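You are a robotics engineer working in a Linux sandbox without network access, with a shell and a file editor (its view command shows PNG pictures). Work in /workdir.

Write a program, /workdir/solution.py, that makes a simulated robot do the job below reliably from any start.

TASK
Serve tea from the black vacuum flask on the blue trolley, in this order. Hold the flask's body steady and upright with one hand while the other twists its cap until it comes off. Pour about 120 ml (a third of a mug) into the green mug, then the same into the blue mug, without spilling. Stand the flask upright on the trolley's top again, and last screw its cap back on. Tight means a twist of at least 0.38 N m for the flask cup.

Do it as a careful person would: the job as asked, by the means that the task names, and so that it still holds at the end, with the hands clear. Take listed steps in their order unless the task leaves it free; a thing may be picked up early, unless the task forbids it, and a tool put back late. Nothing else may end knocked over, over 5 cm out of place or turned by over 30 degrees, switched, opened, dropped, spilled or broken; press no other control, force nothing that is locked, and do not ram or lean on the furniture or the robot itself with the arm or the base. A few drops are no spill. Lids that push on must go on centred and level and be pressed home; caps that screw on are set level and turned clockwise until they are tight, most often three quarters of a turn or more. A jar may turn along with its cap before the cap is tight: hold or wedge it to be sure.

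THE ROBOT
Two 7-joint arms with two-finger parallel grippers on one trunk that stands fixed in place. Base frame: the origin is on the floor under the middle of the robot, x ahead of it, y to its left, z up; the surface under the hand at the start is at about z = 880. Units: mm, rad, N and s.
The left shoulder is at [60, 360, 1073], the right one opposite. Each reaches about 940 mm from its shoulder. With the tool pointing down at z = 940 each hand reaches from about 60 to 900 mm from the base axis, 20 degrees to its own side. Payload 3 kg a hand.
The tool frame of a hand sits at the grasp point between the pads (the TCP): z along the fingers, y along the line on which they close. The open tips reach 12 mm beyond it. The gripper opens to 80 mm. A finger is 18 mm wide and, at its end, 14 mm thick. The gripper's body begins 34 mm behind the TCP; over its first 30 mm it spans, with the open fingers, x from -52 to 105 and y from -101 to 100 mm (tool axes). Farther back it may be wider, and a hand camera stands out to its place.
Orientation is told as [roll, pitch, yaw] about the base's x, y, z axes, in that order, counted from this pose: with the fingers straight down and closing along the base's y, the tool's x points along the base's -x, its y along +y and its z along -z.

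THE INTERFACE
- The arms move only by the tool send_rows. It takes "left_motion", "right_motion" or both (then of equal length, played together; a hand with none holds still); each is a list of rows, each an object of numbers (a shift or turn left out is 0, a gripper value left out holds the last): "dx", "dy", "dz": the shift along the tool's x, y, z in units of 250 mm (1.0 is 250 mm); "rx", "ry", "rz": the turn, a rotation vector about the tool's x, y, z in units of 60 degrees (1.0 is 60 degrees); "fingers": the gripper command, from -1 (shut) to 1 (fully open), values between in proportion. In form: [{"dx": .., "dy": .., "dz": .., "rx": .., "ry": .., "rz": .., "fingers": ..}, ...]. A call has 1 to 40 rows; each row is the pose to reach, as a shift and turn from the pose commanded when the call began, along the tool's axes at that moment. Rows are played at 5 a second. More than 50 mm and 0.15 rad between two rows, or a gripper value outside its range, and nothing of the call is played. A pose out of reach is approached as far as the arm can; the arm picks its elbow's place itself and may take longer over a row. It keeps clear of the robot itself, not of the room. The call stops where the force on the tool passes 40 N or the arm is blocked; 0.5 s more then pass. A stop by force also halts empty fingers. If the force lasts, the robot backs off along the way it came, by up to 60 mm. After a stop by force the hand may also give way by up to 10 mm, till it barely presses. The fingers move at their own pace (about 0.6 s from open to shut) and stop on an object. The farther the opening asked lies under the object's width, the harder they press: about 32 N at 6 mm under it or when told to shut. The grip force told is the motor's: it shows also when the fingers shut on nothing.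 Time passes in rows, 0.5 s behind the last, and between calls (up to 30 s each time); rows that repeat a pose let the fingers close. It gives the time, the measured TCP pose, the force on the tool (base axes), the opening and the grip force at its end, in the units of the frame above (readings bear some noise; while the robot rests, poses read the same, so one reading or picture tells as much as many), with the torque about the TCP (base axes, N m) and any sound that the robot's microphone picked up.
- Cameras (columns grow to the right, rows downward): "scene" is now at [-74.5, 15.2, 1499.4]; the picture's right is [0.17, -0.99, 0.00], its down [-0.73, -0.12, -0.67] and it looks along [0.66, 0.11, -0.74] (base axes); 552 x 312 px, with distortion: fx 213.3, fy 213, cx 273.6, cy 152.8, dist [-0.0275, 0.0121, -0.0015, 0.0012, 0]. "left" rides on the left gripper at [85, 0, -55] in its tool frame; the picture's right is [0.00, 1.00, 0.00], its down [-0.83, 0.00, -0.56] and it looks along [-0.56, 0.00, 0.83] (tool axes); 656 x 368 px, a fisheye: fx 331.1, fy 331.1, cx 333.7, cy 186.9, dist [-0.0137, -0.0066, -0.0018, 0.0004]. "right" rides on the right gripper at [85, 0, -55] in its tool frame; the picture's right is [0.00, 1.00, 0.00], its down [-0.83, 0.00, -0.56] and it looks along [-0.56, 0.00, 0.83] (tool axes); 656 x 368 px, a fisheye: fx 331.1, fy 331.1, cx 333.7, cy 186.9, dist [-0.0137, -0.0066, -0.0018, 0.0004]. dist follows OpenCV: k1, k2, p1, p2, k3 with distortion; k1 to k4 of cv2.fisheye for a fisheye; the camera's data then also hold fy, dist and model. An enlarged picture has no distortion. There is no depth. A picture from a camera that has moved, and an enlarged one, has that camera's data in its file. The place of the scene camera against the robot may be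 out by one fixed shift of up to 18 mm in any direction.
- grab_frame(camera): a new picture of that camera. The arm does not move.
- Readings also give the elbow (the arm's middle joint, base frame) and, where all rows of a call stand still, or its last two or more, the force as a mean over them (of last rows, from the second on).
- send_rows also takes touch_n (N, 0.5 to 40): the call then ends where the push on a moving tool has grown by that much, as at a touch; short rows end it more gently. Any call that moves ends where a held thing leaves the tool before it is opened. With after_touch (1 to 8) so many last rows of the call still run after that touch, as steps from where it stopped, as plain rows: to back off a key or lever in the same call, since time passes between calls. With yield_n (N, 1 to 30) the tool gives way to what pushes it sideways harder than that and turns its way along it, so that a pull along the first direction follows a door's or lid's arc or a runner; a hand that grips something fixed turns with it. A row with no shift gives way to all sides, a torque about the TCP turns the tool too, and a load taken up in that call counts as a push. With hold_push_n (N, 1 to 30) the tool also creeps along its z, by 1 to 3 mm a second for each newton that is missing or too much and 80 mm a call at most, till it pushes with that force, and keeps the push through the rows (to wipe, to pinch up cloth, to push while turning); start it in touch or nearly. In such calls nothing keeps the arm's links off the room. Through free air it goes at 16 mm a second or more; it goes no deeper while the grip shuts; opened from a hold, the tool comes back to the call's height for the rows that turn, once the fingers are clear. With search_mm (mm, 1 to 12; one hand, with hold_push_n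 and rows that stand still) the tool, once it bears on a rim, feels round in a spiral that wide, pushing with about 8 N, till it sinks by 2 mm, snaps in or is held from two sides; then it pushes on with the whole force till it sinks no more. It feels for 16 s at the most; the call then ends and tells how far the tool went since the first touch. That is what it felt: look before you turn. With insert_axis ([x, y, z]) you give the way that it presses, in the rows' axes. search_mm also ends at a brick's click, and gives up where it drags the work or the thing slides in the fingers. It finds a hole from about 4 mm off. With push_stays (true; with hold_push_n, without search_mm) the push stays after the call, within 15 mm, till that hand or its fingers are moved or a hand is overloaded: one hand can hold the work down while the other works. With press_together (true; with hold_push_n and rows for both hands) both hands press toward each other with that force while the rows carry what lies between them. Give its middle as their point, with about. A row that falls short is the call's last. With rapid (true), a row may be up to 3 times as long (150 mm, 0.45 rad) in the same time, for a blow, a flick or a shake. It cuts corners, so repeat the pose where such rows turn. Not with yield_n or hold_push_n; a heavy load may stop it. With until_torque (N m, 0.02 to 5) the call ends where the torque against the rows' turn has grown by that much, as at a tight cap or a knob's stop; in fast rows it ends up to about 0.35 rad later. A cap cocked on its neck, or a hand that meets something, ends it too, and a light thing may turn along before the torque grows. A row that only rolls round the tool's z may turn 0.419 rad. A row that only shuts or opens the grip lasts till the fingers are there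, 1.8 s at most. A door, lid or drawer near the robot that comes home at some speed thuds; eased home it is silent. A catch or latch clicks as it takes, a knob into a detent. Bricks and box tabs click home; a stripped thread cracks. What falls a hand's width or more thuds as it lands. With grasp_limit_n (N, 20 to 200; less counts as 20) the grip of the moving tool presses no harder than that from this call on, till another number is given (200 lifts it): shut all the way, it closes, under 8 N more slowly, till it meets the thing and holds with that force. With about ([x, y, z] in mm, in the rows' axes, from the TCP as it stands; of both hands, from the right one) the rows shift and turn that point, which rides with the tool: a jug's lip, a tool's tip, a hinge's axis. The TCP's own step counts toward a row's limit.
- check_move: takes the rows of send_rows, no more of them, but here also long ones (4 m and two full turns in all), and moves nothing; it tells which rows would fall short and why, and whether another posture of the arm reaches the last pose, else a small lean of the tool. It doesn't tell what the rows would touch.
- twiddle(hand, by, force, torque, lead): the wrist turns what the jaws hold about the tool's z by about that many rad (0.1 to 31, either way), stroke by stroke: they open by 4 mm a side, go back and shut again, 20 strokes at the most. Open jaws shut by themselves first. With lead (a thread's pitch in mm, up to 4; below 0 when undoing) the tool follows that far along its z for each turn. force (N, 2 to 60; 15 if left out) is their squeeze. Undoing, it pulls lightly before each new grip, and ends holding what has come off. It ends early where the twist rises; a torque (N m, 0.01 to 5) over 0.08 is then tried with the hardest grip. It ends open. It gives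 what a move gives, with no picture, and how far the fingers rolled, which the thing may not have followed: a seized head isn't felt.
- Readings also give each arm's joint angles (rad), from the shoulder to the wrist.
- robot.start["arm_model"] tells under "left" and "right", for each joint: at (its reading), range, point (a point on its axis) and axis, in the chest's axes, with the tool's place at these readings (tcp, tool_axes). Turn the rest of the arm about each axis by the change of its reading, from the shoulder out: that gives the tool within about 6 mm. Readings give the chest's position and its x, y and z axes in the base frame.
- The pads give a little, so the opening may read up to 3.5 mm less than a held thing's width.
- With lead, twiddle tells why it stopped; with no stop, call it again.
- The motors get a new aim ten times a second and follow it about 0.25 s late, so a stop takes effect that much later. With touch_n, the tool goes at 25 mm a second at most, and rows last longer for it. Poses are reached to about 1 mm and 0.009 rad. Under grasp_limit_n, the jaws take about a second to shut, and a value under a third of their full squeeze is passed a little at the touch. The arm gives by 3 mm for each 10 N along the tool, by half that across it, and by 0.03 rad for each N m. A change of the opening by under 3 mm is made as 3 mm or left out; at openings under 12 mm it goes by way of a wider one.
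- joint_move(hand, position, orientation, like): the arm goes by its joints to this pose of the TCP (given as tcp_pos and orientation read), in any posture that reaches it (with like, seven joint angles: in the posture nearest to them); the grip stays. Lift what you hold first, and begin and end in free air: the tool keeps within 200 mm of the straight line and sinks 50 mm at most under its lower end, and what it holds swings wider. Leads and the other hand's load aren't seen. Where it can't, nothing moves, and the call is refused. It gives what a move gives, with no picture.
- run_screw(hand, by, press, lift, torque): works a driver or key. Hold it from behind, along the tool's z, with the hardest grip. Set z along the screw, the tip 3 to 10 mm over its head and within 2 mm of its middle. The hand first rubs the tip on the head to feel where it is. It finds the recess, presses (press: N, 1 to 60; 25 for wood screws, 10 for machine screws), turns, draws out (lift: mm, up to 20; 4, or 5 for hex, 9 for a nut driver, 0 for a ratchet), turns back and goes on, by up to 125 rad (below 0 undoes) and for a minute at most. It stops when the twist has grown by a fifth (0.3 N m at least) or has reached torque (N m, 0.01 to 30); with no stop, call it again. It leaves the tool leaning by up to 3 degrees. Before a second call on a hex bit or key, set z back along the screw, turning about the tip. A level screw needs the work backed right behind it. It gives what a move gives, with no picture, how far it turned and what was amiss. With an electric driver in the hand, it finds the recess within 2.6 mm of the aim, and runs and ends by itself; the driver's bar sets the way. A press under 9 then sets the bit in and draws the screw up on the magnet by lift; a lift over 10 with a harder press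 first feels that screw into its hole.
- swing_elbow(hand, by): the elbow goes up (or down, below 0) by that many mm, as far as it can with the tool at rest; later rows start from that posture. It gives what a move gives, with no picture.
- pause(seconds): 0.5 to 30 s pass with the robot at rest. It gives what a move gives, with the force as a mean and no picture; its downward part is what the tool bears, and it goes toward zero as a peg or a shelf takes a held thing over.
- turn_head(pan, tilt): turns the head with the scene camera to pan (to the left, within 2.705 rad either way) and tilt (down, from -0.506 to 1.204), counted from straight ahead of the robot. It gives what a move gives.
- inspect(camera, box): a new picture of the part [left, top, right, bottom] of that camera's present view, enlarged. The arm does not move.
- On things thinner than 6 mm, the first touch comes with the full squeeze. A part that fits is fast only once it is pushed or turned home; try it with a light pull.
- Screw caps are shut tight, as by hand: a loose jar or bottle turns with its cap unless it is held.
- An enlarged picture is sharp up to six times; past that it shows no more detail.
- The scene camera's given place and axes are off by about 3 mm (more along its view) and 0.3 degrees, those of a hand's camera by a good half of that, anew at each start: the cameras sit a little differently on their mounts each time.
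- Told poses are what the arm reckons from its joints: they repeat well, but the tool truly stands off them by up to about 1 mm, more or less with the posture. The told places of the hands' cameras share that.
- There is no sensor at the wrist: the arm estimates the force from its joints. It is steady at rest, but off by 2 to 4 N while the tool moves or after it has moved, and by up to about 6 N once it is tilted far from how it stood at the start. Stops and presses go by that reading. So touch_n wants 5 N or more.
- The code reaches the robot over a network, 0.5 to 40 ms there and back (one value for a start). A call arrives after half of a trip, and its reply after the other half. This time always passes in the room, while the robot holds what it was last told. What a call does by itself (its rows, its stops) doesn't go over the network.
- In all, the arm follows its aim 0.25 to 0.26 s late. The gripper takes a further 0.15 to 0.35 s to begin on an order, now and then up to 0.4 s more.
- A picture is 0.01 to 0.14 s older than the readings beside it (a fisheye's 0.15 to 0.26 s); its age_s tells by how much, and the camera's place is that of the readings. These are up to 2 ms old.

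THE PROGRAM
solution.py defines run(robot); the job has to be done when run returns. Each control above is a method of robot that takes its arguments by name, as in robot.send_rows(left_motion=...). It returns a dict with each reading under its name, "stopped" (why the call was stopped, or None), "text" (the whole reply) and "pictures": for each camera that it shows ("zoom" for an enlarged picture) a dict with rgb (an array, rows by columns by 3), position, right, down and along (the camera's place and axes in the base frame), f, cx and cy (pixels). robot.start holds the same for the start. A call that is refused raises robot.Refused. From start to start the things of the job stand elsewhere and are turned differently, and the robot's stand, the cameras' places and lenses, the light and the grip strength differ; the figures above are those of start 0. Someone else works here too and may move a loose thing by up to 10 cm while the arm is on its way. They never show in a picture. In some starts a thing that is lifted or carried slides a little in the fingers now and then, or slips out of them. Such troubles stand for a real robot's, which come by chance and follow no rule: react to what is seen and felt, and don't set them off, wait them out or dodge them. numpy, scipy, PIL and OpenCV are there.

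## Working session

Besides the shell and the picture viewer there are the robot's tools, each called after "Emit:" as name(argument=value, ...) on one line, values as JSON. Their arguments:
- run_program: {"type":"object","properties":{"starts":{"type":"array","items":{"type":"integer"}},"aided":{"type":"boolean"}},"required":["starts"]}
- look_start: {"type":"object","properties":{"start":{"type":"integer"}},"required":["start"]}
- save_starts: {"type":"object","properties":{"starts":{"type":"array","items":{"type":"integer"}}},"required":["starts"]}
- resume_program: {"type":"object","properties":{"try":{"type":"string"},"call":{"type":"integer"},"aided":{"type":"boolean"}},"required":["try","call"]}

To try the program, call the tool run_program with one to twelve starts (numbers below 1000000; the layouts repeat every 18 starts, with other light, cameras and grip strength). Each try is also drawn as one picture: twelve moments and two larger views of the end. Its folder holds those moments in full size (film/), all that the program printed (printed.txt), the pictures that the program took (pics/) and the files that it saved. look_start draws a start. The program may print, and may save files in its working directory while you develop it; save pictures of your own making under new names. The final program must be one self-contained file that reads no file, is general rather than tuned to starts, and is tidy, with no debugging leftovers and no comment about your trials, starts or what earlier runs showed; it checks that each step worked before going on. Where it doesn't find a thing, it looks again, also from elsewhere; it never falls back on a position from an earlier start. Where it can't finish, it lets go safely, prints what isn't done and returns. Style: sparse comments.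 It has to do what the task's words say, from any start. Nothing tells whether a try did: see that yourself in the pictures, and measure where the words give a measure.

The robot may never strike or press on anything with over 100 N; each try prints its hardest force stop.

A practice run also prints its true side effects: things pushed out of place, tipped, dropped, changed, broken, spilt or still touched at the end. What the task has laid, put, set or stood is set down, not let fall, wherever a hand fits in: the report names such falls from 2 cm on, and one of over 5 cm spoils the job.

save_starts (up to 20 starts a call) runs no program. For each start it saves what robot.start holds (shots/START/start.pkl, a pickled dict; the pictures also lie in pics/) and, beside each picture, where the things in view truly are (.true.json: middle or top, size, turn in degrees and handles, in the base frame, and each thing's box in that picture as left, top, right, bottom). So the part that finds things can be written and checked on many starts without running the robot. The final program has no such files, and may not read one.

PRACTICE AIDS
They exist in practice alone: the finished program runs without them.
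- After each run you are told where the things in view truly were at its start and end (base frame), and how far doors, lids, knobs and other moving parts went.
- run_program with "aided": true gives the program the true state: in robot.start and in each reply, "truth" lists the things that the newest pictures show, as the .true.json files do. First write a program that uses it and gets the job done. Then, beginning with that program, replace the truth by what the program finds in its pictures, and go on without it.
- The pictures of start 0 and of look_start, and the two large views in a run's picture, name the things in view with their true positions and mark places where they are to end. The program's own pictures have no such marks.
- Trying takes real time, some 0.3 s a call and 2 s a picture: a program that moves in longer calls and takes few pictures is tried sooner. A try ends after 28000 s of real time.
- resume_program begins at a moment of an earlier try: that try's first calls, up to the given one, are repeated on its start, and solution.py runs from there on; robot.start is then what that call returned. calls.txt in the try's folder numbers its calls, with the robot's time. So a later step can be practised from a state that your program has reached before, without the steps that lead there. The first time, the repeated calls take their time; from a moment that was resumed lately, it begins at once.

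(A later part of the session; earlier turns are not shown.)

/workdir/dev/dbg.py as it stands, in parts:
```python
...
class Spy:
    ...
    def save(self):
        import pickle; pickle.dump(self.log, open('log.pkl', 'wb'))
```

Emit:
run_program(starts=[100,101,102,103,104,105,106,107,108,109,110,111])

```text
start 100: the program ran to its end; ended at 328 s after 429 calls; force stops 0; side effects: none; picture: runs/030_start100/film.png
truly, at the start (base frame, mm): vacuum flask middle [538.0, -221.0, 1002.0], turned 152.0 degrees; enamel mug middle [555.0, 77.0, 923.0], turned 3.0 degrees; enamel mug middle [699.0, -56.0, 923.0], turned -10.0 degrees; hoist trolley top top [600.0, -70.0, 883.0], turned 90.0 degrees; flask cup middle [538.0, -221.0, 1102.0], turned 152.0 degrees
truly, at the end (base frame, mm): vacuum flask middle [499.0, -202.0, 1002.0], turned 150.0 degrees; enamel mug middle [555.0, 77.0, 923.0], turned 3.0 degrees; enamel mug middle [699.0, -56.0, 923.0], turned -10.0 degrees; hoist trolley top top [600.0, -70.0, 883.0], turned 90.0 degrees; flask cup middle [499.0, -202.0, 1102.0], turned -107.0 degrees
The green mug: 127 ml
The blue mug: 119 ml
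Cap: turned 349 degrees, up to 0.59 N m
Tea is served.

start 101: the program ran to its end; ended at 350 s after 428 calls; force stops 0; side effects: none; picture: runs/030_start101/film.png
truly, at the start (base frame, mm): vacuum flask middle [337.0, -176.0, 1002.0], turned -72.0 degrees; enamel mug middle [425.0, 61.0, 923.0], turned 167.0 degrees; enamel mug middle [582.0, 163.0, 923.0], turned 11.0 degrees; hoist trolley top top [600.0, 30.0, 883.0], turned 90.0 degrees; flask cup middle [337.0, -176.0, 1102.0], turned -72.0 degrees
truly, at the end (base frame, mm): vacuum flask middle [376.0, -138.0, 1002.0], turned -104.0 degrees; enamel mug middle [425.0, 61.0, 923.0], turned 167.0 degrees; enamel mug middle [582.0, 163.0, 923.0], turned 11.0 degrees; hoist trolley top top [600.0, 30.0, 883.0], turned 90.0 degrees; flask cup middle [376.0, -138.0, 1102.0], turned 32.0 degrees
The green mug: 127 ml
The blue mug: 120 ml
Cap: turned 354 degrees, up to 0.61 N m
Tea is served.

start 102: the program ran to its end; ended at 366 s after 464 calls; force stops 0; side effects: none; picture: runs/030_start102/film.png
truly, at the start (base frame, mm): vacuum flask middle [501.0, -172.0, 1002.0], turned -107.0 degrees; enamel mug middle [552.0, 89.0, 923.0], turned 79.0 degrees; enamel mug middle [876.0, 93.0, 923.0], turned -148.0 degrees; hoist trolley top top [650.0, -20.0, 883.0], turned 90.0 degrees; flask cup middle [501.0, -172.0, 1102.0], turned -107.0 degrees
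truly, at the end (base frame, mm): vacuum flask middle [502.0, -172.0, 1002.0], turned -108.0 degrees; enamel mug middle [552.0, 89.0, 923.0], turned 79.0 degrees; enamel mug middle [876.0, 93.0, 923.0], turned -148.0 degrees; hoist trolley top top [650.0, -20.0, 883.0], turned 90.0 degrees; flask cup middle [502.0, -172.0, 1102.0], turned -12.0 degrees
The green mug: 120 ml
The blue mug: 120 ml
Cap: turned 341 degrees, up to 0.60 N m
Tea is served.

start 103: the program ran to its end; ended at 327 s after 427 calls; force stops 0; side effects: none; picture: runs/030_start103/film.png
truly, at the start (base frame, mm): vacuum flask middle [556.0, -123.0, 1002.0], turned 86.0 degrees; enamel mug middle [379.0, 113.0, 923.0], turned -44.0 degrees; enamel mug middle [719.0, 205.0, 923.0], turned -169.0 degrees; hoist trolley top top [600.0, 30.0, 883.0], turned 90.0 degrees; flask cup middle [556.0, -123.0, 1102.0], turned 86.0 degrees
truly, at the end (base frame, mm): vacuum flask middle [556.0, -123.0, 1002.0], turned 89.0 degrees; enamel mug middle [379.0, 113.0, 923.0], turned -45.0 degrees; enamel mug middle [719.0, 205.0, 923.0], turned -169.0 degrees; hoist trolley top top [600.0, 30.0, 883.0], turned 90.0 degrees; flask cup middle [556.0, -123.0, 1102.0], turned 0.0 degrees
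truly, parts that move: hoist trolley top drawer slides from 0 (shut) to 396 (open) mm: 0 at the start, 0 to 0 on the way, 0 at the end
The green mug: 119 ml
The blue mug: 116 ml
Cap: turned 344 degrees, up to 0.74 N m
Tea is served.

start 104: the program ran to its end; ended at 314 s after 386 calls; force stops 0; side effects: none; picture: runs/030_start104/film.png
truly, at the start (base frame, mm): vacuum flask middle [504.0, -115.0, 1002.0], turned 167.0 degrees; enamel mug middle [492.0, 97.0, 923.0], turned 152.0 degrees; enamel mug middle [706.0, -55.0, 923.0], turned -4.0 degrees; hoist trolley top top [600.0, -70.0, 883.0], turned 90.0 degrees; flask cup middle [504.0, -115.0, 1102.0], turned 167.0 degrees
truly, at the end (base frame, mm): vacuum flask middle [504.0, -115.0, 1002.0], turned 166.0 degrees; enamel mug middle [492.0, 97.0, 923.0], turned 152.0 degrees; enamel mug middle [706.0, -55.0, 923.0], turned -4.0 degrees; hoist trolley top top [600.0, -70.0, 883.0], turned 90.0 degrees; flask cup middle [504.0, -115.0, 1102.0], turned 14.0 degrees
The green mug: 122 ml
The blue mug: 122 ml
Cap: turned 345 degrees, up to 0.61 N m
Tea is served.

start 105: the program ran to its end; ended at 303 s after 383 calls; force stops 0; side effects: none; picture: runs/030_start105/film.png
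truly, at the start (base frame, mm): vacuum flask middle [467.0, -102.0, 1002.0], turned -168.0 degrees; enamel mug middle [509.0, 17.0, 923.0], turned -171.0 degrees; enamel mug middle [668.0, -48.0, 923.0], turned -179.0 degrees; hoist trolley top top [650.0, -20.0, 883.0], turned 90.0 degrees; flask cup middle [467.0, -102.0, 1102.0], turned -168.0 degrees
truly, at the end (base frame, mm): vacuum flask middle [467.0, -123.0, 1002.0], turned -168.0 degrees; enamel mug middle [509.0, 17.0, 923.0], turned -171.0 degrees; enamel mug middle [668.0, -48.0, 923.0], turned -179.0 degrees; hoist trolley top top [650.0, -20.0, 883.0], turned 90.0 degrees; flask cup middle [467.0, -123.0, 1102.0], turned -57.0 degrees
The green mug: 127 ml
The blue mug: 120 ml
Cap: turned 350 degrees, up to 0.64 N m
Tea is served.

start 106: the program ran to its end; ended at 339 s after 444 calls; force stops 0; side effects: none; picture: runs/030_start106/film.png
truly, at the start (base frame, mm): vacuum flask middle [538.0, -232.0, 1002.0], turned 10.0 degrees; enamel mug middle [333.0, -23.0, 923.0], turned 4.0 degrees; enamel mug middle [720.0, 98.0, 923.0], turned 5.0 degrees; hoist trolley top top [550.0, -70.0, 883.0], turned 90.0 degrees; flask cup middle [538.0, -232.0, 1102.0], turned 10.0 degrees
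truly, at the end (base frame, mm): vacuum flask middle [498.0, -193.0, 1002.0], turned 12.0 degrees; enamel mug middle [333.0, -23.0, 923.0], turned 4.0 degrees; enamel mug middle [720.0, 98.0, 923.0], turned 5.0 degrees; hoist trolley top top [550.0, -70.0, 883.0], turned 90.0 degrees; flask cup middle [498.0, -193.0, 1102.0], turned 117.0 degrees
truly, parts that move: hoist trolley top drawer slides from 0 (shut) to 396 (open) mm: 0 at the start, 0 to 0 on the way, 0 at the end
The green mug: 127 ml
The blue mug: 123 ml
Cap: turned 344 degrees, up to 0.67 N m
Tea is served.

start 107: the program ran to its end; ended at 362 s after 470 calls; force stops 0; side effects: none; picture: runs/030_start107/film.png
truly, at the start (base frame, mm): vacuum flask middle [481.0, -98.0, 1002.0], turned 144.0 degrees; enamel mug middle [481.0, 76.0, 923.0], turned 57.0 degrees; enamel mug middle [799.0, 168.0, 923.0], turned -82.0 degrees; hoist trolley top top [600.0, 30.0, 883.0], turned 90.0 degrees; flask cup middle [481.0, -98.0, 1102.0], turned 144.0 degrees
truly, at the end (base frame, mm): vacuum flask middle [480.0, -101.0, 1002.0], turned 141.0 degrees; enamel mug middle [481.0, 76.0, 923.0], turned 57.0 degrees; enamel mug middle [799.0, 168.0, 923.0], turned -82.0 degrees; hoist trolley top top [600.0, 30.0, 883.0], turned 90.0 degrees; flask cup middle [480.0, -101.0, 1102.0], turned -102.0 degrees
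The green mug: 126 ml
The blue mug: 117 ml
Cap: turned 350 degrees, up to 0.61 N m
Tea is served.

start 108: the program ran to its end; ended at 353 s after 449 calls; force stops 0; side effects: none; picture: runs/030_start108/film.png
truly, at the start (base frame, mm): vacuum flask middle [475.0, -66.0, 1002.0], turned -3.0 degrees; enamel mug middle [492.0, 143.0, 923.0], turned -106.0 degrees; enamel mug middle [735.0, 83.0, 923.0], turned 1.0 degrees; hoist trolley top top [650.0, -20.0, 883.0], turned 90.0 degrees; flask cup middle [475.0, -66.0, 1102.0], turned -3.0 degrees
truly, at the end (base frame, mm): vacuum flask middle [443.0, -164.0, 1002.0], turned -7.0 degrees; enamel mug middle [492.0, 143.0, 923.0], turned -106.0 degrees; enamel mug middle [735.0, 83.0, 923.0], turned 1.0 degrees; hoist trolley top top [650.0, -20.0, 883.0], turned 90.0 degrees; flask cup middle [443.0, -164.0, 1102.0], turned 103.0 degrees
The green mug: 122 ml
The blue mug: 123 ml
Cap: turned 351 degrees, up to 0.58 N m
Tea is served.

start 109: the program ran to its end; ended at 334 s after 406 calls; force stops 0; side effects: none; picture: runs/030_start109/film.png
truly, at the start (base frame, mm): vacuum flask middle [463.0, -77.0, 1002.0], turned 34.0 degrees; enamel mug middle [386.0, 125.0, 923.0], turned -122.0 degrees; enamel mug middle [610.0, 123.0, 923.0], turned -64.0 degrees; hoist trolley top top [600.0, -20.0, 883.0], turned 90.0 degrees; flask cup middle [463.0, -77.0, 1102.0], turned 34.0 degrees
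truly, at the end (base frame, mm): vacuum flask middle [462.0, -79.0, 1002.0], turned 38.0 degrees; enamel mug middle [386.0, 125.0, 923.0], turned -122.0 degrees; enamel mug middle [610.0, 123.0, 923.0], turned -65.0 degrees; hoist trolley top top [600.0, -20.0, 883.0], turned 90.0 degrees; flask cup middle [462.0, -79.0, 1102.0], turned 152.0 degrees
The green mug: 122 ml
The blue mug: 122 ml
Cap: turned 352 degrees, up to 0.59 N m
Tea is served.

start 110: the program ran to its end; ended at 350 s after 459 calls; force stops 0; side effects: none; picture: runs/030_start110/film.png
truly, at the start (base frame, mm): vacuum flask middle [377.0, -89.0, 1002.0], turned -31.0 degrees; enamel mug middle [547.0, 7.0, 923.0], turned 28.0 degrees; enamel mug middle [512.0, -194.0, 923.0], turned -78.0 degrees; hoist trolley top top [550.0, -70.0, 883.0], turned 90.0 degrees; flask cup middle [377.0, -89.0, 1102.0], turned -31.0 degrees
truly, at the end (base frame, mm): vacuum flask middle [337.0, -89.0, 1002.0], turned -39.0 degrees; enamel mug middle [547.0, 7.0, 923.0], turned 28.0 degrees; enamel mug middle [512.0, -194.0, 923.0], turned -78.0 degrees; hoist trolley top top [550.0, -70.0, 883.0], turned 90.0 degrees; flask cup middle [337.0, -89.0, 1102.0], turned 175.0 degrees
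The green mug: 127 ml
The blue mug: 121 ml
Cap: turned 352 degrees, up to 0.66 N m
Tea is served.

start 111: the program ran to its end; ended at 331 s after 428 calls; force stops 0; side effects: none; picture: runs/030_start111/film.png
truly, at the start (base frame, mm): vacuum flask middle [480.0, -142.0, 1002.0], turned -142.0 degrees; enamel mug middle [394.0, 139.0, 923.0], turned -175.0 degrees; enamel mug middle [773.0, 71.0, 923.0], turned -28.0 degrees; hoist trolley top top [650.0, 30.0, 883.0], turned 90.0 degrees; flask cup middle [480.0, -142.0, 1102.0], turned -142.0 degrees
truly, at the end (base frame, mm): vacuum flask middle [480.0, -121.0, 1002.0], turned -142.0 degrees; enamel mug middle [394.0, 139.0, 923.0], turned -175.0 degrees; enamel mug middle [773.0, 71.0, 923.0], turned -28.0 degrees; hoist trolley top top [650.0, 30.0, 883.0], turned 90.0 degrees; flask cup middle [480.0, -121.0, 1102.0], turned -22.0 degrees
The green mug: 126 ml
The blue mug: 127 ml
Cap: turned 344 degrees, up to 0.61 N m
Tea is served.
```

```bash
cd /workdir; cat dev/src/[a-d]_*.py | cmp - solution.py && echo "solution.py = final build"; ls runs/030_start100 runs/030_start100/film; cat dev/sheet.py
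python3 - <<'E'
from PIL import Image, ImageDraw
W = Image.new('RGB', (3*640, 4*362))
for i, s in enumerate(range(100, 112)):
    im = Image.open(f'/workdir/runs/030_start{s}/film.png').convert('RGB')
    c = im.crop((0, 619, 640, 981)); ImageDraw.Draw(c).text((5, 5), str(s), fill='red')
    W.paste(c, (640*(i % 3), 362*(i//3)))
W.save('/tmp/ends.png')
E
```

```text
solution.py = final build
runs/030_start100:
calls.txt
film
film.png
pics
printed.txt
solution.py

runs/030_start100/film:
00_0s.png
01_16s.png
02_33s.png
03_57s.png
04_79s.png
05_104s.png
06_122s.png
07_153s.png
08_189s.png
09_235s.png
10_278s.png
11_328s.png
import sys, glob
from PIL import Image, ImageDraw
out, cols, w = sys.argv[1], int(sys.argv[2]), int(sys.argv[3])
fs = sys.argv[4:]
ims = [Image.open(f).convert('RGB') for f in fs]
ims = [i.resize((w, int(i.height*w/i.width)), Image.LANCZOS) for i in ims]
h = max(i.height for i in ims)
W = Image.new('RGB', (w*cols, h*((len(ims)+cols-1)//cols)))
for k,(i,f) in enumerate(zip(ims,fs)):
    ImageDraw.Draw(i).text((3,3), '/'.join(f.split('/')[-3:]).replace('pics/','').replace('.png',''), fill=(255,255,0))
    W.paste(i, ((k%cols)*w, (k//cols)*h))
W.save(out)
```

View /tmp/ends.png

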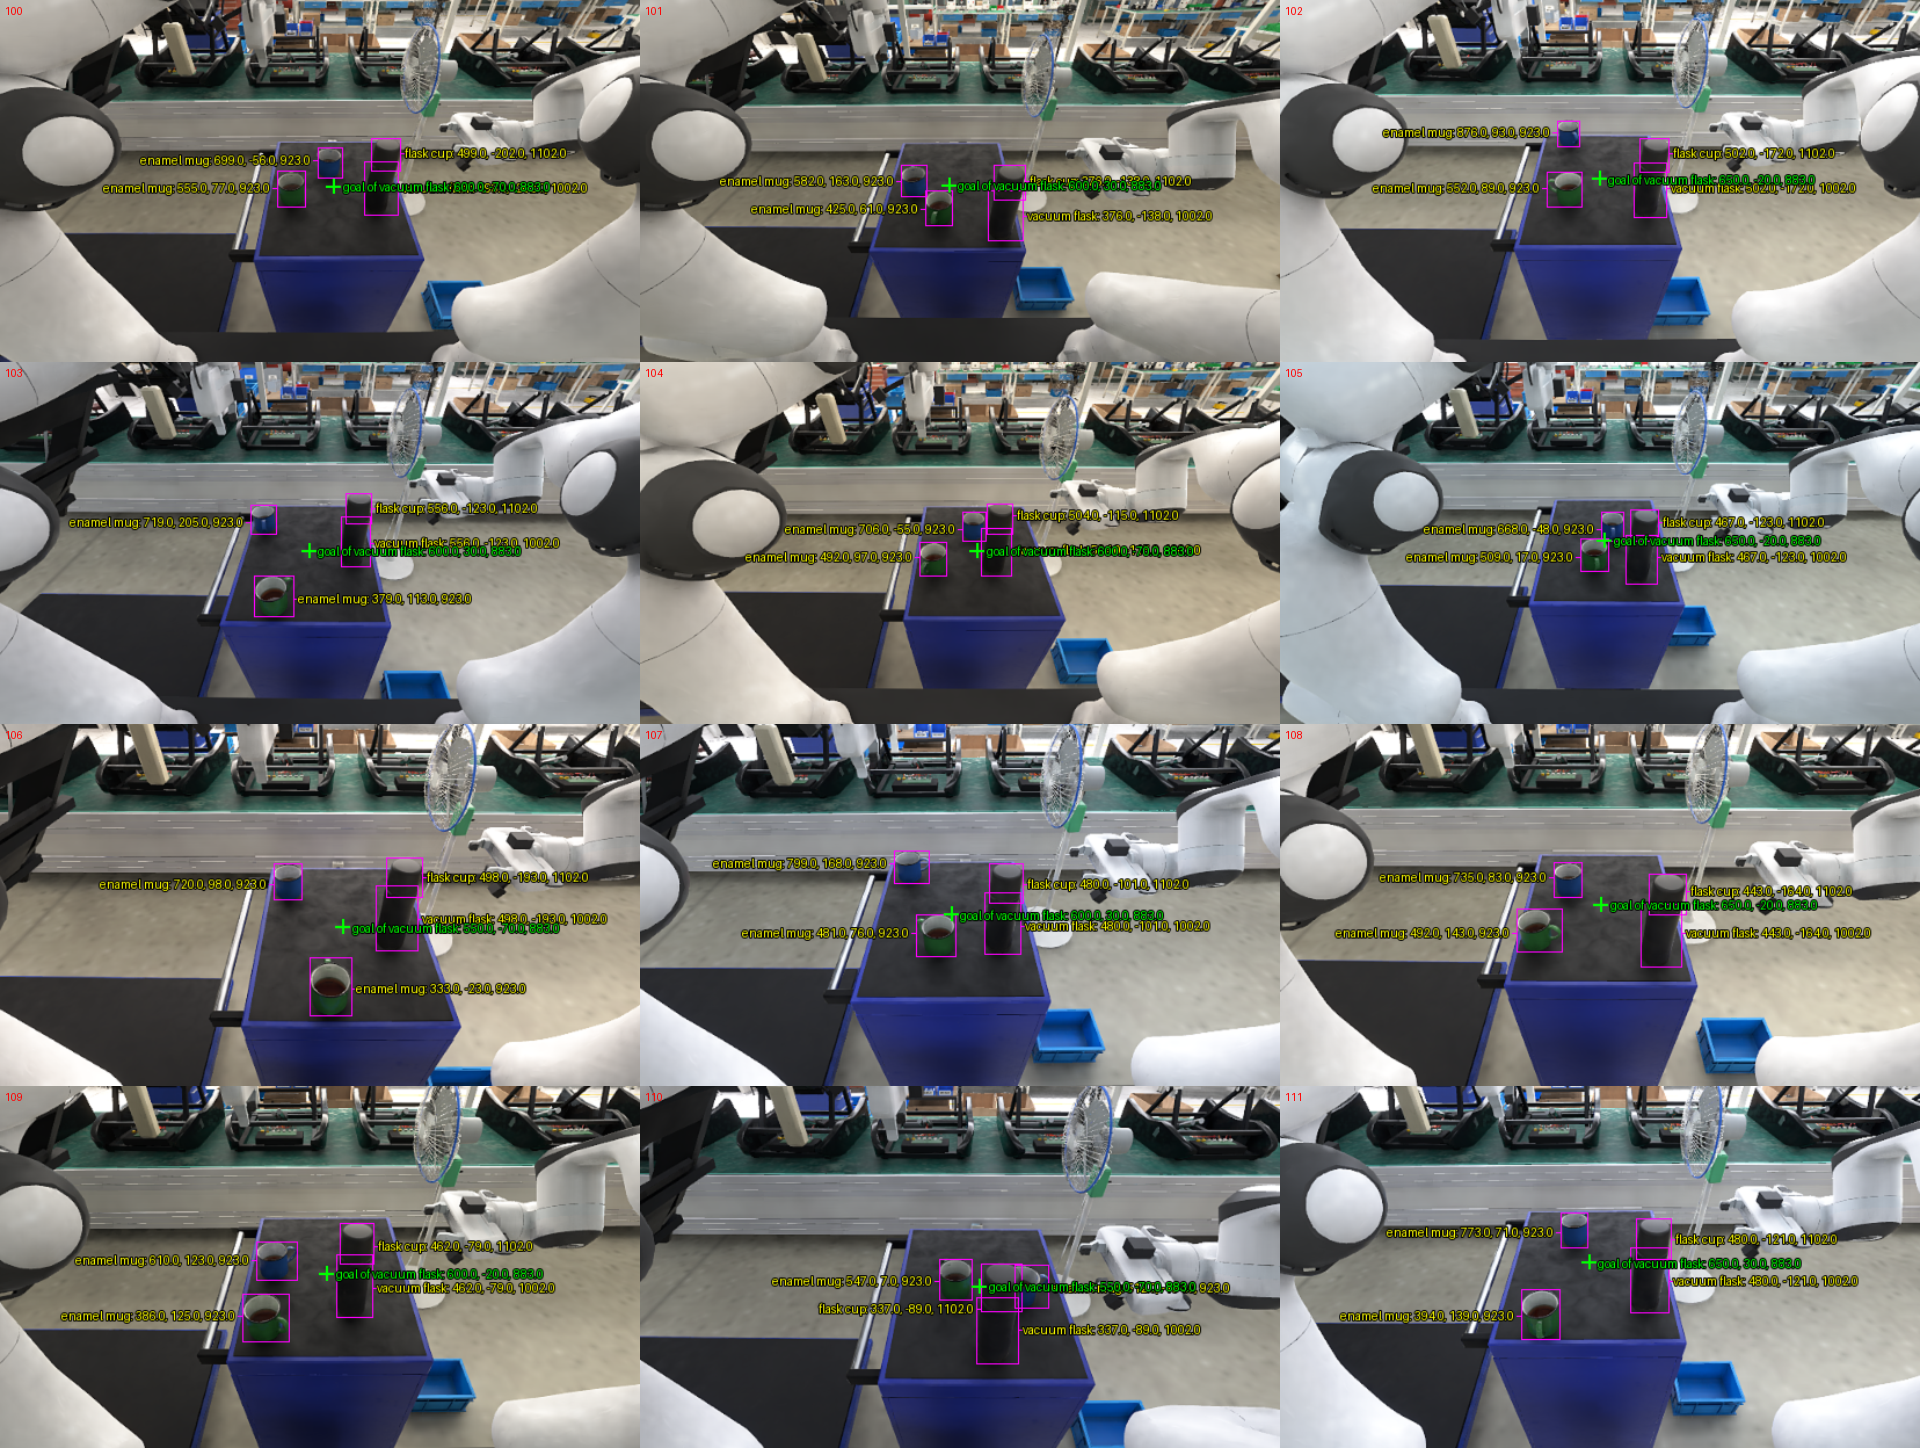

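```bash
cd /workdir && ls runs | tail -20 && ls runs/030_start100 runs/030_start100/pics | head -100 && cat runs/030_start100/printed.txt && wc -l solution.py && md5sum solution.py
```

```text
029_start11
029_start16
029_start18
029_start21
029_start26
029_start4
029_start5
029_start9
030_start100
030_start101
030_start102
030_start103
030_start104
030_start105
030_start106
030_start107
030_start108
030_start109
030_start110
030_start111
runs/030_start100:
calls.txt
film
film.png
pics
printed.txt
solution.py

runs/030_start100/pics:
000_left.json
000_left.png
000_right.json
000_right.png
000_scene.json
000_scene.png
003_scene.json
003_scene.png
008_left.json
008_left.png
009_zoom.json
009_zoom.png
010_zoom.json
010_zoom.png
012_left.json
012_left.png
014_scene.json
014_scene.png
015_zoom.json
015_zoom.png
020_left.json
020_left.png
023_right.json
023_right.png
027_right.json
027_right.png
032_right.json
032_right.png
037_left.json
037_left.png
038_right.json
038_right.png
039_right.json
039_right.png
042_right.json
042_right.png
044_right.json
044_right.png
046_right.json
046_right.png
049_left.json
049_left.png
050_right.json
050_right.png
057_right.json
057_right.png
085_left.json
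085_left.png
097_left.json
097_left.png
098_zoom.json
098_zoom.png
102_left.json
102_left.png
103_zoom.json
103_zoom.png
104_right.json
104_right.png
105_right.json
105_right.png
107_right.json
107_right.png
109_right.json
109_right.png
112_right.json
112_right.png
114_right.json
114_right.png
116_right.json
116_right.png
118_right.json
118_right.png
121_left.json
121_left.png
122_zoom.json
122_zoom.png
123_right.json
123_right.png
126_right.json
126_right.png
128_right.json
128_right.png
130_right.json
130_right.png
132_right.json
132_right.png
134_right.json
134_right.png
137_right.json
137_right.png
141_left.json
The green mug: 127 ml
The blue mug: 119 ml
Cap: turned 349 degrees, up to 0.59 N m
Tea is served.
1590 solution.py
1060a000ba4b1d5afe9da4059d176294  solution.py
```

```bash
cd /workdir && sed -n 1,420p solution.py
```

```text
"""Serves tea from the vacuum flask: the right hand holds and pours, the left works the cap and watches the mugs."""
from copy import copy
from functools import partial
from itertools import product

import cv2
import numpy as np
from scipy.ndimage import gaussian_filter1d, map_coordinates, maximum_filter
from scipy.optimize import least_squares
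from scipy.spatial import KDTree
from scipy.spatial.transform import Rotation

# Sizes in mm; heights count from a thing's foot.
MAT_HALF, ROUGH_TOP = np.array([284.0, 224.0]), 880.0
FLASK_R, FLASK_H, SHOULDER_H, NECK_R = 37.5, 238.0, 185.0, 26.0
FLASK_EDGES = [(22, FLASK_H), (25, FLASK_H), (27, 183.5), (37, 180)]
CAPPED_H, CAP_H, CAP_R, CAP_RIM_R = 250.0, 63.0, 36.0, 38.5
MUG_R, MUG_H, HANDLE_R, HANDLE_H = 43.0, 80.0, 75.0, 74.0
RIM_R, RIM_H, BORE_R, BORE_DEPTH = 41.25, 79.2, 38.7, 73.2
GRIP_H, GRIP_DEPTH, CAP_DEPTH, CLEARANCE = 120.0, 5.5, 26.0, 17.0
PORTION, ML_PER_MM = 120.0, np.pi * BORE_R ** 2 / 1000
FIRST_TILT, LAST_TILT = 50.0, 104.0
COLOURS = ("green", "blue")
SLANTS = np.radians([28, -40])
POSTS = {"flask": [(64, FLASK_H + 7)], "cap": [(48, 2 * CAP_R)],
         **dict.fromkeys(COLOURS, [(MUG_R, MUG_H), (HANDLE_R, HANDLE_H)])}

UP = np.array([0.0, 0.0, 1.0])
HOME_AXES = np.diag([-1.0, 1.0, -1.0])
CAMERA = np.array([85.0, 0.0, -55.0])
SIDE_POSTURE = np.array([0.15, 0.17, 0.08, 2.49, 1.77, 1.45, -2.67])
WRIST_CLOCKWISE, WRIST_MIDDLE, WRIST_ANTICLOCKWISE = -2.8, -1.2, 1.3
WRIST_AZIMUTHS = np.radians(np.arange(-45, 196, 15))


# Geometry. A pose is a position and a matrix whose columns are the axes.

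def unit(v):
    return v / np.linalg.norm(v, axis=-1, keepdims=True)


def apart(a, b):
    return float(np.linalg.norm(a - b))


def heading(angle):
    return np.array([np.cos(angle), np.sin(angle), 0.0])


def bearing_of(v):
    return float(np.arctan2(v[1], v[0]))


def wrapped(angle):
    return (angle + np.pi) % (2 * np.pi) - np.pi


def spin(axis, angle):
    x, y, z = axis
    k = np.array([[0, -z, y], [z, 0, -x], [-y, x, 0]])
    return np.eye(3) + np.sin(angle) * k + (1 - np.cos(angle)) * (k @ k)


def rotvec(R):
    return Rotation.from_matrix(R).as_rotvec()


def side_axes(azimuth):
    z = heading(azimuth)
    return np.c_[-UP, np.cross(z, -UP), z]


def down_axes(azimuth):
    x = heading(azimuth)
    return np.c_[x, np.cross(-UP, x), -UP]


def placed(points, pose):
    return points @ pose[1].T + pose[0]


def raised(pose, height):
    return pose[0] + height * UP, pose[1]


def upright(xy, z, azimuth):
    return np.r_[xy, z], spin(UP, azimuth)


def lattice(*values):
    return np.stack(np.meshgrid(*values, indexing="ij"), -1).reshape(-1, len(values)).astype(float)


def around(span, step):
    return np.arange(-span, span + step / 2, step)


def circle(centre, radius, angles):
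    radius, angles = np.broadcast_arrays(radius, angles)
    return centre + np.stack([radius * np.cos(angles), radius * np.sin(angles), 0 * angles], -1)


def full_turn(n):
    return np.arange(n) * 2 * np.pi / n


def rings(radii_heights, n):
    return np.vstack([circle(h * UP, r, full_turn(n)) for r, h in radii_heights])


def close(a, b, mm, rad):
    return apart(a[0], b[0]) <= mm and np.linalg.norm(rotvec(b[1] @ a[1].T)) <= rad


def steps(a, b, mm, rad):
    turn = rotvec(b[1] @ a[1].T)
    n = max(1, int(np.ceil(max(apart(a[0], b[0]) / mm, np.linalg.norm(turn) / rad))))
    return [(a[0] + s * (b[0] - a[0]), Rotation.from_rotvec(s * turn).as_matrix() @ a[1])
            for s in np.arange(1, n + 1) / n]


def through(marks, mm, rad):
    legs = [steps(a, b, mm, rad) for a, b in zip(marks, marks[1:]) if not close(a, b, 0.3, 0.005)]
    return sum(legs, []) or marks[-1:]


# Pictures

def project(pic, points):
    d = points - pic["position"]
    x, y, z = d @ pic["right"], d @ pic["down"], d @ pic["along"]
    if pic.get("model") == "fisheye":
        r = np.hypot(x, y) + 1e-9
        angle = np.arctan2(r, z)
        s = angle * np.polyval([*pic["dist"][::-1], 1], angle * angle) / r
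        u, v = x * s, y * s
    else:
        u, v = x / np.maximum(z, 1e-3), y / np.maximum(z, 1e-3)
        if pic.get("model") == "radial":
            k1, k2, p1, p2, k3 = pic["dist"]
            r2 = u * u + v * v
            g = np.polyval([k3, k2, k1, 1], r2)
            u, v = u * g + 2 * p1 * u * v + p2 * (r2 + 2 * u * u), v * g + p1 * (r2 + 2 * v * v) + 2 * p2 * u * v
    return np.stack([pic["cx"] + pic["f"] * u, pic["cy"] + pic.get("fy", pic["f"]) * v], -1)


def at_height(eye, points, z):
    return eye + (points - eye) * (z - eye[2]) / (points[..., 2:] - eye[2])


def inside(pic, px):
    return ((px > 2) & (px < np.array(pic["rgb"].shape[1::-1]) - 3)).all(-1)


def box_round(pic, point, half):
    middle, r = project(pic, point), half * pic["f"] / apart(point, pic["position"])
    size = pic["rgb"].shape[1::-1]
    return [int(v) for v in np.clip([middle - r, middle + r], 0, size).ravel()]


def sample(image, px):
    planes = image.reshape(*image.shape[:2], -1)
    where = px.reshape(-1, 2).T[::-1]
    values = [map_coordinates(planes[..., k], where, order=1, mode="nearest") for k in range(planes.shape[2])]
    return np.stack(values, -1).reshape(*px.shape[:-1], *image.shape[2:])


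def peaks(score, apart_by, most):
    """Flat indices of the highest local maxima of a table."""
    found = np.flatnonzero(score == maximum_filter(score, apart_by))
    return found[np.argsort(-score.flat[found])[:most]]


def log_colours(pic, blur=0.8):
    return np.log(cv2.GaussianBlur(pic["rgb"].astype(np.float32), (0, 0), blur) + 8)


def level_view(pic, centre, half, step):
    """The picture as a map of a level square: its points, their log colours and which of them are in view."""
    side = around(half, step)
    points = (centre + lattice(side, side, [0])).reshape(len(side), len(side), 3)
    px = project(pic, points)
    return points, sample(log_colours(pic), px), inside(pic, px)


def edge_field(pic, blur=0.9):
    """Colour gradients (rows, columns, x|y, colour) with smooth shading taken out."""
    image = np.sqrt(pic["rgb"].astype(np.float32) + 10)
    image = cv2.GaussianBlur(image, (0, 0), blur) - 0.8 * cv2.GaussianBlur(image, (0, 0), 4 * blur)
    return np.stack(np.gradient(image, axis=(0, 1))[::-1], 2)


def edge_strength(pic, field, curves, soft):
    """How clearly, from 0 to 1, an edge of the picture runs along each of the curves (..., points, 3)."""
    px = project(pic, curves)
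    along = unit(np.gradient(px, axis=-2) + 1e-9)
    g = sample(field, px)
    across = np.linalg.norm(g[..., 0, :] * along[..., 1:] - g[..., 1, :] * along[..., :1], axis=-1)
    lengthwise = np.linalg.norm(g[..., 0, :] * along[..., :1] + g[..., 1, :] * along[..., 1:], axis=-1)
    clear = np.maximum(0, across - lengthwise)
    return (clear / (clear + soft) * inside(pic, px)).mean(-1)


def flanks(eye, points, axes, radius, lengths):
    """The two outline edges of cylinders as seen from the eye: (cylinder, side, length, 3)."""
    w = points - eye
    w = w - (w * axes).sum(-1, keepdims=True) * axes
    s = np.minimum(radius / np.linalg.norm(w, axis=-1, keepdims=True), 0.99)
    back, out = -radius * s * unit(w), radius * np.sqrt(1 - s * s) * np.cross(axes, unit(w))
    ends = np.stack([points + back + out, points + back - out], -2)
    return ends[..., None, :] + lengths[:, None] * np.broadcast_to(axes, points.shape)[..., None, None, :]


def far_arcs(eye, centres, radius, spread):
    """Arcs of level circles on the side away from the eye, or with a negative radius on the near side."""
    away = np.arctan2(centres[:, 1] - eye[1], centres[:, 0] - eye[0])
    return circle(centres[:, None], radius, away[:, None] + np.linspace(-spread, spread, 15))


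def mount_shift(pic, tool, opening):
    """How far a hand camera sits from its nominal place, from the edges of the pads in its picture."""
    s = np.linspace(0.12, 0.88, 10)[:, None]
    corner = np.array([11.25, opening / 2 + 7.8, -6.05])
    one = np.stack([corner + s * [0, 0, 16.7], corner + s[::-1] * [-18, 0, 0]])
    edges = np.concatenate([one, one[:, ::-1] * [1, -1, 1]])
    grey = np.sqrt(cv2.GaussianBlur(pic["rgb"].astype(np.float32).mean(2), (0, 0), 1.0) + 5)
    slope = np.dstack(np.gradient(grey)[::-1])
    best = np.zeros(3)
    for span, step in ((7, 0.5), (0.6, 0.1)):
        shifts = best + lattice(*[around(span, step)] * 3)
        px = project(pic, placed(edges - shifts[:, None, None], tool))
        along, g = unit(px[..., -1, :] - px[..., 0, :]), sample(slope, px).mean(-2)
        clear = np.sqrt(np.maximum(g[..., 1] * along[..., 0] - g[..., 0] * along[..., 1], 0))
        k = clear.sum(1).argmax()
        best = shifts[k]
    return best if clear[k].min() > 0.5 else None


def trolley_in(pic, near, half):
    """Middle and turn of the trolley's top, from the blue rim round its mat."""
    points, colours, seen = level_view(pic, near, half, 3.0)
    blue = (np.clip(2 * (colours[..., 2] - colours[..., :2].max(-1)), 0, 1) * seen).astype(np.float32)
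    side = around(384, 3.0)
    cells = lattice(side, side).reshape(len(side), len(side), 2)
    best = 0.3, None
    for turn in np.radians(around(30, 2)):
        out = (np.abs(cells @ spin(UP, turn)[:2, :2]) - MAT_HALF).max(-1)
        rim, mat = np.abs(out - 5) < 5, np.abs(out + 7) < 5
        fit = cv2.filter2D(blue, -1, (rim / rim.sum() - mat / mat.sum()).astype(np.float32), borderType=0)
        if fit.max() > best[0]:
            best = fit.max(), (points.reshape(-1, 3)[fit.argmax(), :2], turn)
    return best[1]


def fit_rim(pic, centre):
    """Middle of a mug's rim, from the edge between its white inside and its dark lip; and the share of it seen."""
    grey = cv2.GaussianBlur(pic["rgb"].astype(np.float32).mean(2), (0, 0), 0.9)
    angles, eye = full_turn(90), pic["position"]
    for span in (7.0, 2.5):
        spokes = circle(centre, RIM_R + around(span, 0.1), angles[:, None])
        px = project(pic, spokes)
        fall = -np.gradient(sample(grey, px), axis=1) * inside(pic, px)
        strong = fall.max(1) > max(0.1, 0.2 * np.percentile(fall.max(1), 75))
        if strong.sum() < 20:
            return centre, 0.0
        edge = spokes[np.arange(len(angles)), fall.argmax(1)][strong]
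        fit = least_squares(lambda c: np.linalg.norm(at_height(eye, edge, c[2]) - c, axis=1) - RIM_R,
                            centre, loss="cauchy", f_scale=span / 8)
        centre = fit.x
    return centre, float((np.abs(fit.fun) < 1.0).sum() / len(angles))


def mugs_in(pic, near, half):
    """The middles of the mugs' rims by colour, at the height of near and within half of it."""
    points, colours, seen = level_view(pic, near, half + 50, 2.0)
    light = colours.min(-1)

    def shifted(radius, angle):
        return np.roll(light, np.round(-radius / 2 * heading(angle)[:2]).astype(int), (0, 1))
    drops = [shifted(36, a) - np.minimum(shifted(43, a), shifted(46, a)) for a in full_turn(24)]
    score = np.clip(drops, -0.2, 0.6).mean(0) * seen
    peaks = (score == maximum_filter(score, 25)) & (score > 0.25)
    found = {}
    for guess in points[peaks][np.argsort(-score[peaks])[:6]]:
        centre, share = fit_rim(pic, guess)
        px = project(pic, circle(centre, np.arange(45, 75, 2.0), full_turn(90)[:, None]))
        r, g, b = np.moveaxis(sample(log_colours(pic), px), -1, 0)
        tints = {"green": ((g - r > 0.3) & (g - b > 0.25)).mean(), "blue": ((g - r > 0.3) & (b - g > 0.3)).mean()}
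        colour = max(tints, key=tints.get)
        if share > 0.5 and abs(centre[2] - near[2]) < 35 and tints[colour] > 0.005:
            found.setdefault(colour, at_height(pic["position"], centre, near[2]))
    return found


def dark_and_grey(pic, points):
    colours = sample(log_colours(pic, 1.5), project(pic, points))
    return ((colours.max(-1) < np.log(150)) & (np.ptp(colours, axis=-1) < 0.3)).mean(-1)


def flask_from_above(pic, feet):
    """Which of the feet the capped flask stands on, by its outline; or None."""
    field, eye = edge_field(pic), pic["position"]
    for _ in range(2):
        feet = feet[dark_and_grey(pic, feet[:, None] + np.linspace(20, 235, 12)[:, None] * UP) > 0.9]
        if not len(feet):
            return None
        sides = edge_strength(pic, field, flanks(eye, feet, UP, FLASK_R - 0.5, np.linspace(15, 235, 20)), 0.1)
        crown = edge_strength(pic, field, far_arcs(eye, feet + (CAPPED_H - 4) * UP, CAP_R - 3, 1.2), 0.1)
        score = (sides.sum(1) + sides.min(1) + 2 * crown) / 5
        best = feet[score.argmax()]
        feet = best + lattice(around(6, 1), around(6, 1), [0])
    return best if score.max() > 0.55 else None


def grey_edges(pic, blur):
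    coloured = maximum_filter(np.ptp(log_colours(pic, 2 * blur), axis=-1), int(8 * blur)) > 0.3
    return edge_field(pic, blur) * ~coloured[..., None, None]


def lying_axes(azimuths):
    return np.array([unit(heading(azimuth) - 0.05 * UP) for azimuth in azimuths])


def lies(axis):
    return np.abs(axis[..., 2]) < 0.5


def cap_outline(eye, middles, axes):
    """The outlines of caps whose axes point to their crowns: (cap, mouth|crown|flank|flank, point, 3)."""
    view, middles, axes = unit(eye - middles)[:, None], middles[:, None], axes[:, None]
    side, facing = unit(np.cross(axes, view)), (axes * view).sum(-1, keepdims=True)
    t, s = np.linspace(-1.4, 1.4, 12)[:, None], np.linspace(0, 1, 12)[:, None]
    spokes = np.sign(facing - 0.01) * np.cos(t) * np.cross(side, axes) + np.sin(t) * side
    rounding = unit(np.abs((spokes * view).sum(-1, keepdims=True)) * axes - np.abs(facing) * spokes)
    wall = [(46 * s - 21) * axes + k * (35.8 - 2.1 * s) * side for k in (1, -1)]
    return middles[:, None] + np.stack([37 * spokes - 31 * axes, 26.3 * axes - 29 * spokes + 4.8 * rounding, *wall], 1)


def fit_cap(pic, field, places, top, axes):
    """The score, middle and axis of the cap whose outline fits best in all its parts."""
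    heights = top + np.where(lies(axes), CAP_R, CAP_H / 2)
    middles = np.c_[np.repeat(places, len(axes), 0), np.tile(heights, len(places))]
    axes = np.tile(axes, (len(places), 1))
    curves = cap_outline(pic["position"], middles, axes)
    lengths = np.linalg.norm(np.diff(project(pic, curves), axis=-2), axis=-1).sum(-1)
    score = np.exp(np.average(np.log(edge_strength(pic, field, curves, 0.04) + 1e-3), 1, lengths))
    return score.max(), middles[score.argmax()], axes[score.argmax()]


def cap_guesses(pic, places, top):
    """The three likeliest of the places for the cap."""
    feet = np.c_[places, np.full(len(places), top)]
    places = places[dark_and_grey(pic, feet[:, None] + rings([(20, 55), (20, 15)], 6)) > 0.9]
    field, axes = grey_edges(pic, 1.4), np.vstack([UP, lying_axes(full_turn(16)[:8])])
    for _ in range(3):
        if len(places):
            middle = fit_cap(pic, field, places, top, axes)[1]
            places = places[np.linalg.norm(places - middle[:2], axis=1) > 40]
            yield middle


def cap_in(pic, guess, top):
    """The cap's middle and axis in an enlarged picture, or None; a dark bore tells its mouth from its crown."""
    blur = 0.6 * pic["f"] / apart(guess, pic["position"])
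    coarse, fine, fits = grey_edges(pic, 2 * blur), grey_edges(pic, blur), []
    for axes in (UP[None], -UP[None], *lying_axes(full_turn(24)).reshape(4, 6, 3)):
        _, middle, axis = fit_cap(pic, coarse, guess[:2] + lattice(*[around(32, 2)] * 2), top, axes)
        axes = lying_axes(bearing_of(axis) + around(0.15, 0.03)) if lies(axis) else axes
        fits.append(fit_cap(pic, fine, middle[:2] + lattice(*[around(3, 0.6)] * 2), top, axes))
    score, middle, axis = max(fits, key=lambda fit: fit[0])
    view = unit(pic["position"] - middle)
    end = axis * np.sign(axis @ view)
    spokes = np.array([spin(end, angle) @ unit(np.cross(end, view)) for angle in full_turn(24)])
    rim, bore = (sample(log_colours(pic), project(pic, middle + 31 * end + r * spokes)).mean() for r in (33, 18))
    return (middle, -end if rim - bore > 0.4 * (end @ view) else end) if score > 0.45 else None


def flask_ahead(pic, guess, span):
    """Foot of the capped flask as a hand beside it sees it, from its edges and the black seam under the cap."""
    field, grey, eye = edge_field(pic), log_colours(pic).mean(-1), pic["position"]
    for step in (max(0.5, span / 70), 0.25):
        feet = guess + lattice(around(span, step), around(span, step), [0])
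        feet = feet[np.linalg.norm((feet - eye)[:, :2], axis=1) > FLASK_R + 50]
        below, seam, above = (sample(grey, project(pic, far_arcs(eye, feet + h * UP, -FLASK_R, 0.9)))
                              for h in (SHOULDER_H - 8, SHOULDER_H - 2, SHOULDER_H + 4))
        dark = np.clip(np.minimum(below, above) - seam, 0, 0.6).mean(1) / 0.6
        feet, dark = feet[dark > 0.4], dark[dark > 0.4]
        if not len(feet):
            return None
        sides = edge_strength(pic, field, flanks(eye, feet, UP, FLASK_R, np.linspace(55, 175, 30)), 0.3)
        score = dark * np.sqrt(sides.prod(1))
        guess, span = feet[score.argmax()], 4.0
    return guess if score.max() > 0.3 else None


def flask_in_hand(pic, tool, play):
    """Where the flask's axis passes the pads and its direction, in the tool frame; or None."""
    depths, leans = np.arange(-4, 26, 0.4), np.arange(-0.56, 0.3, 0.012)
    grid = lattice(depths, leans)
    points, axes = grid[:, :1] * UP, unit(grid[:, 1:] * UP - [1, 0, 0])
    eye = (pic["position"] - tool[0]) @ tool[1]
    edges = flanks(eye, points, axes, FLASK_R, np.linspace(-78, -18, 30))
    sides = edge_strength(pic, edge_field(pic), placed(edges, tool), 0.15)
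    # Each edge fixes a plane through the camera that touches the flask; the true pair meets between the pads.
    normals = unit(np.cross(edges[:, :, 0] - eye, edges[:, :, -1] - eye))
    normals *= np.sign((normals * (points - eye)[:, None]).sum(-1, keepdims=True))
    highest, best = 0.75, None
    for i, j in product(*(peaks(side.reshape(len(depths), -1), 5, 10) for side in sides.T)):
        planes = np.array([normals[i, 0], normals[j, 1]])
        axis = unit(np.cross(*planes))
        point = np.linalg.solve([*planes, [1, 0, 0]], [*(FLASK_R + planes @ eye), 0])
        score = sides[i, 0] + sides[j, 1] - 0.05 * ((point[1] / play) ** 2 + (axis[1] / 0.015) ** 2)
        if score > highest:
            highest, best = score, (point, -np.sign(axis[0]) * axis)
    return best


def flask_slide(pic, flask):
    """How far along its axis the flask lies off its expected place, from its lip and shoulder; or None."""
    shifts, field = lattice(around(3, 1.5), around(3, 1.5), np.arange(-40, 25)), edge_field(pic, 1.5)
```

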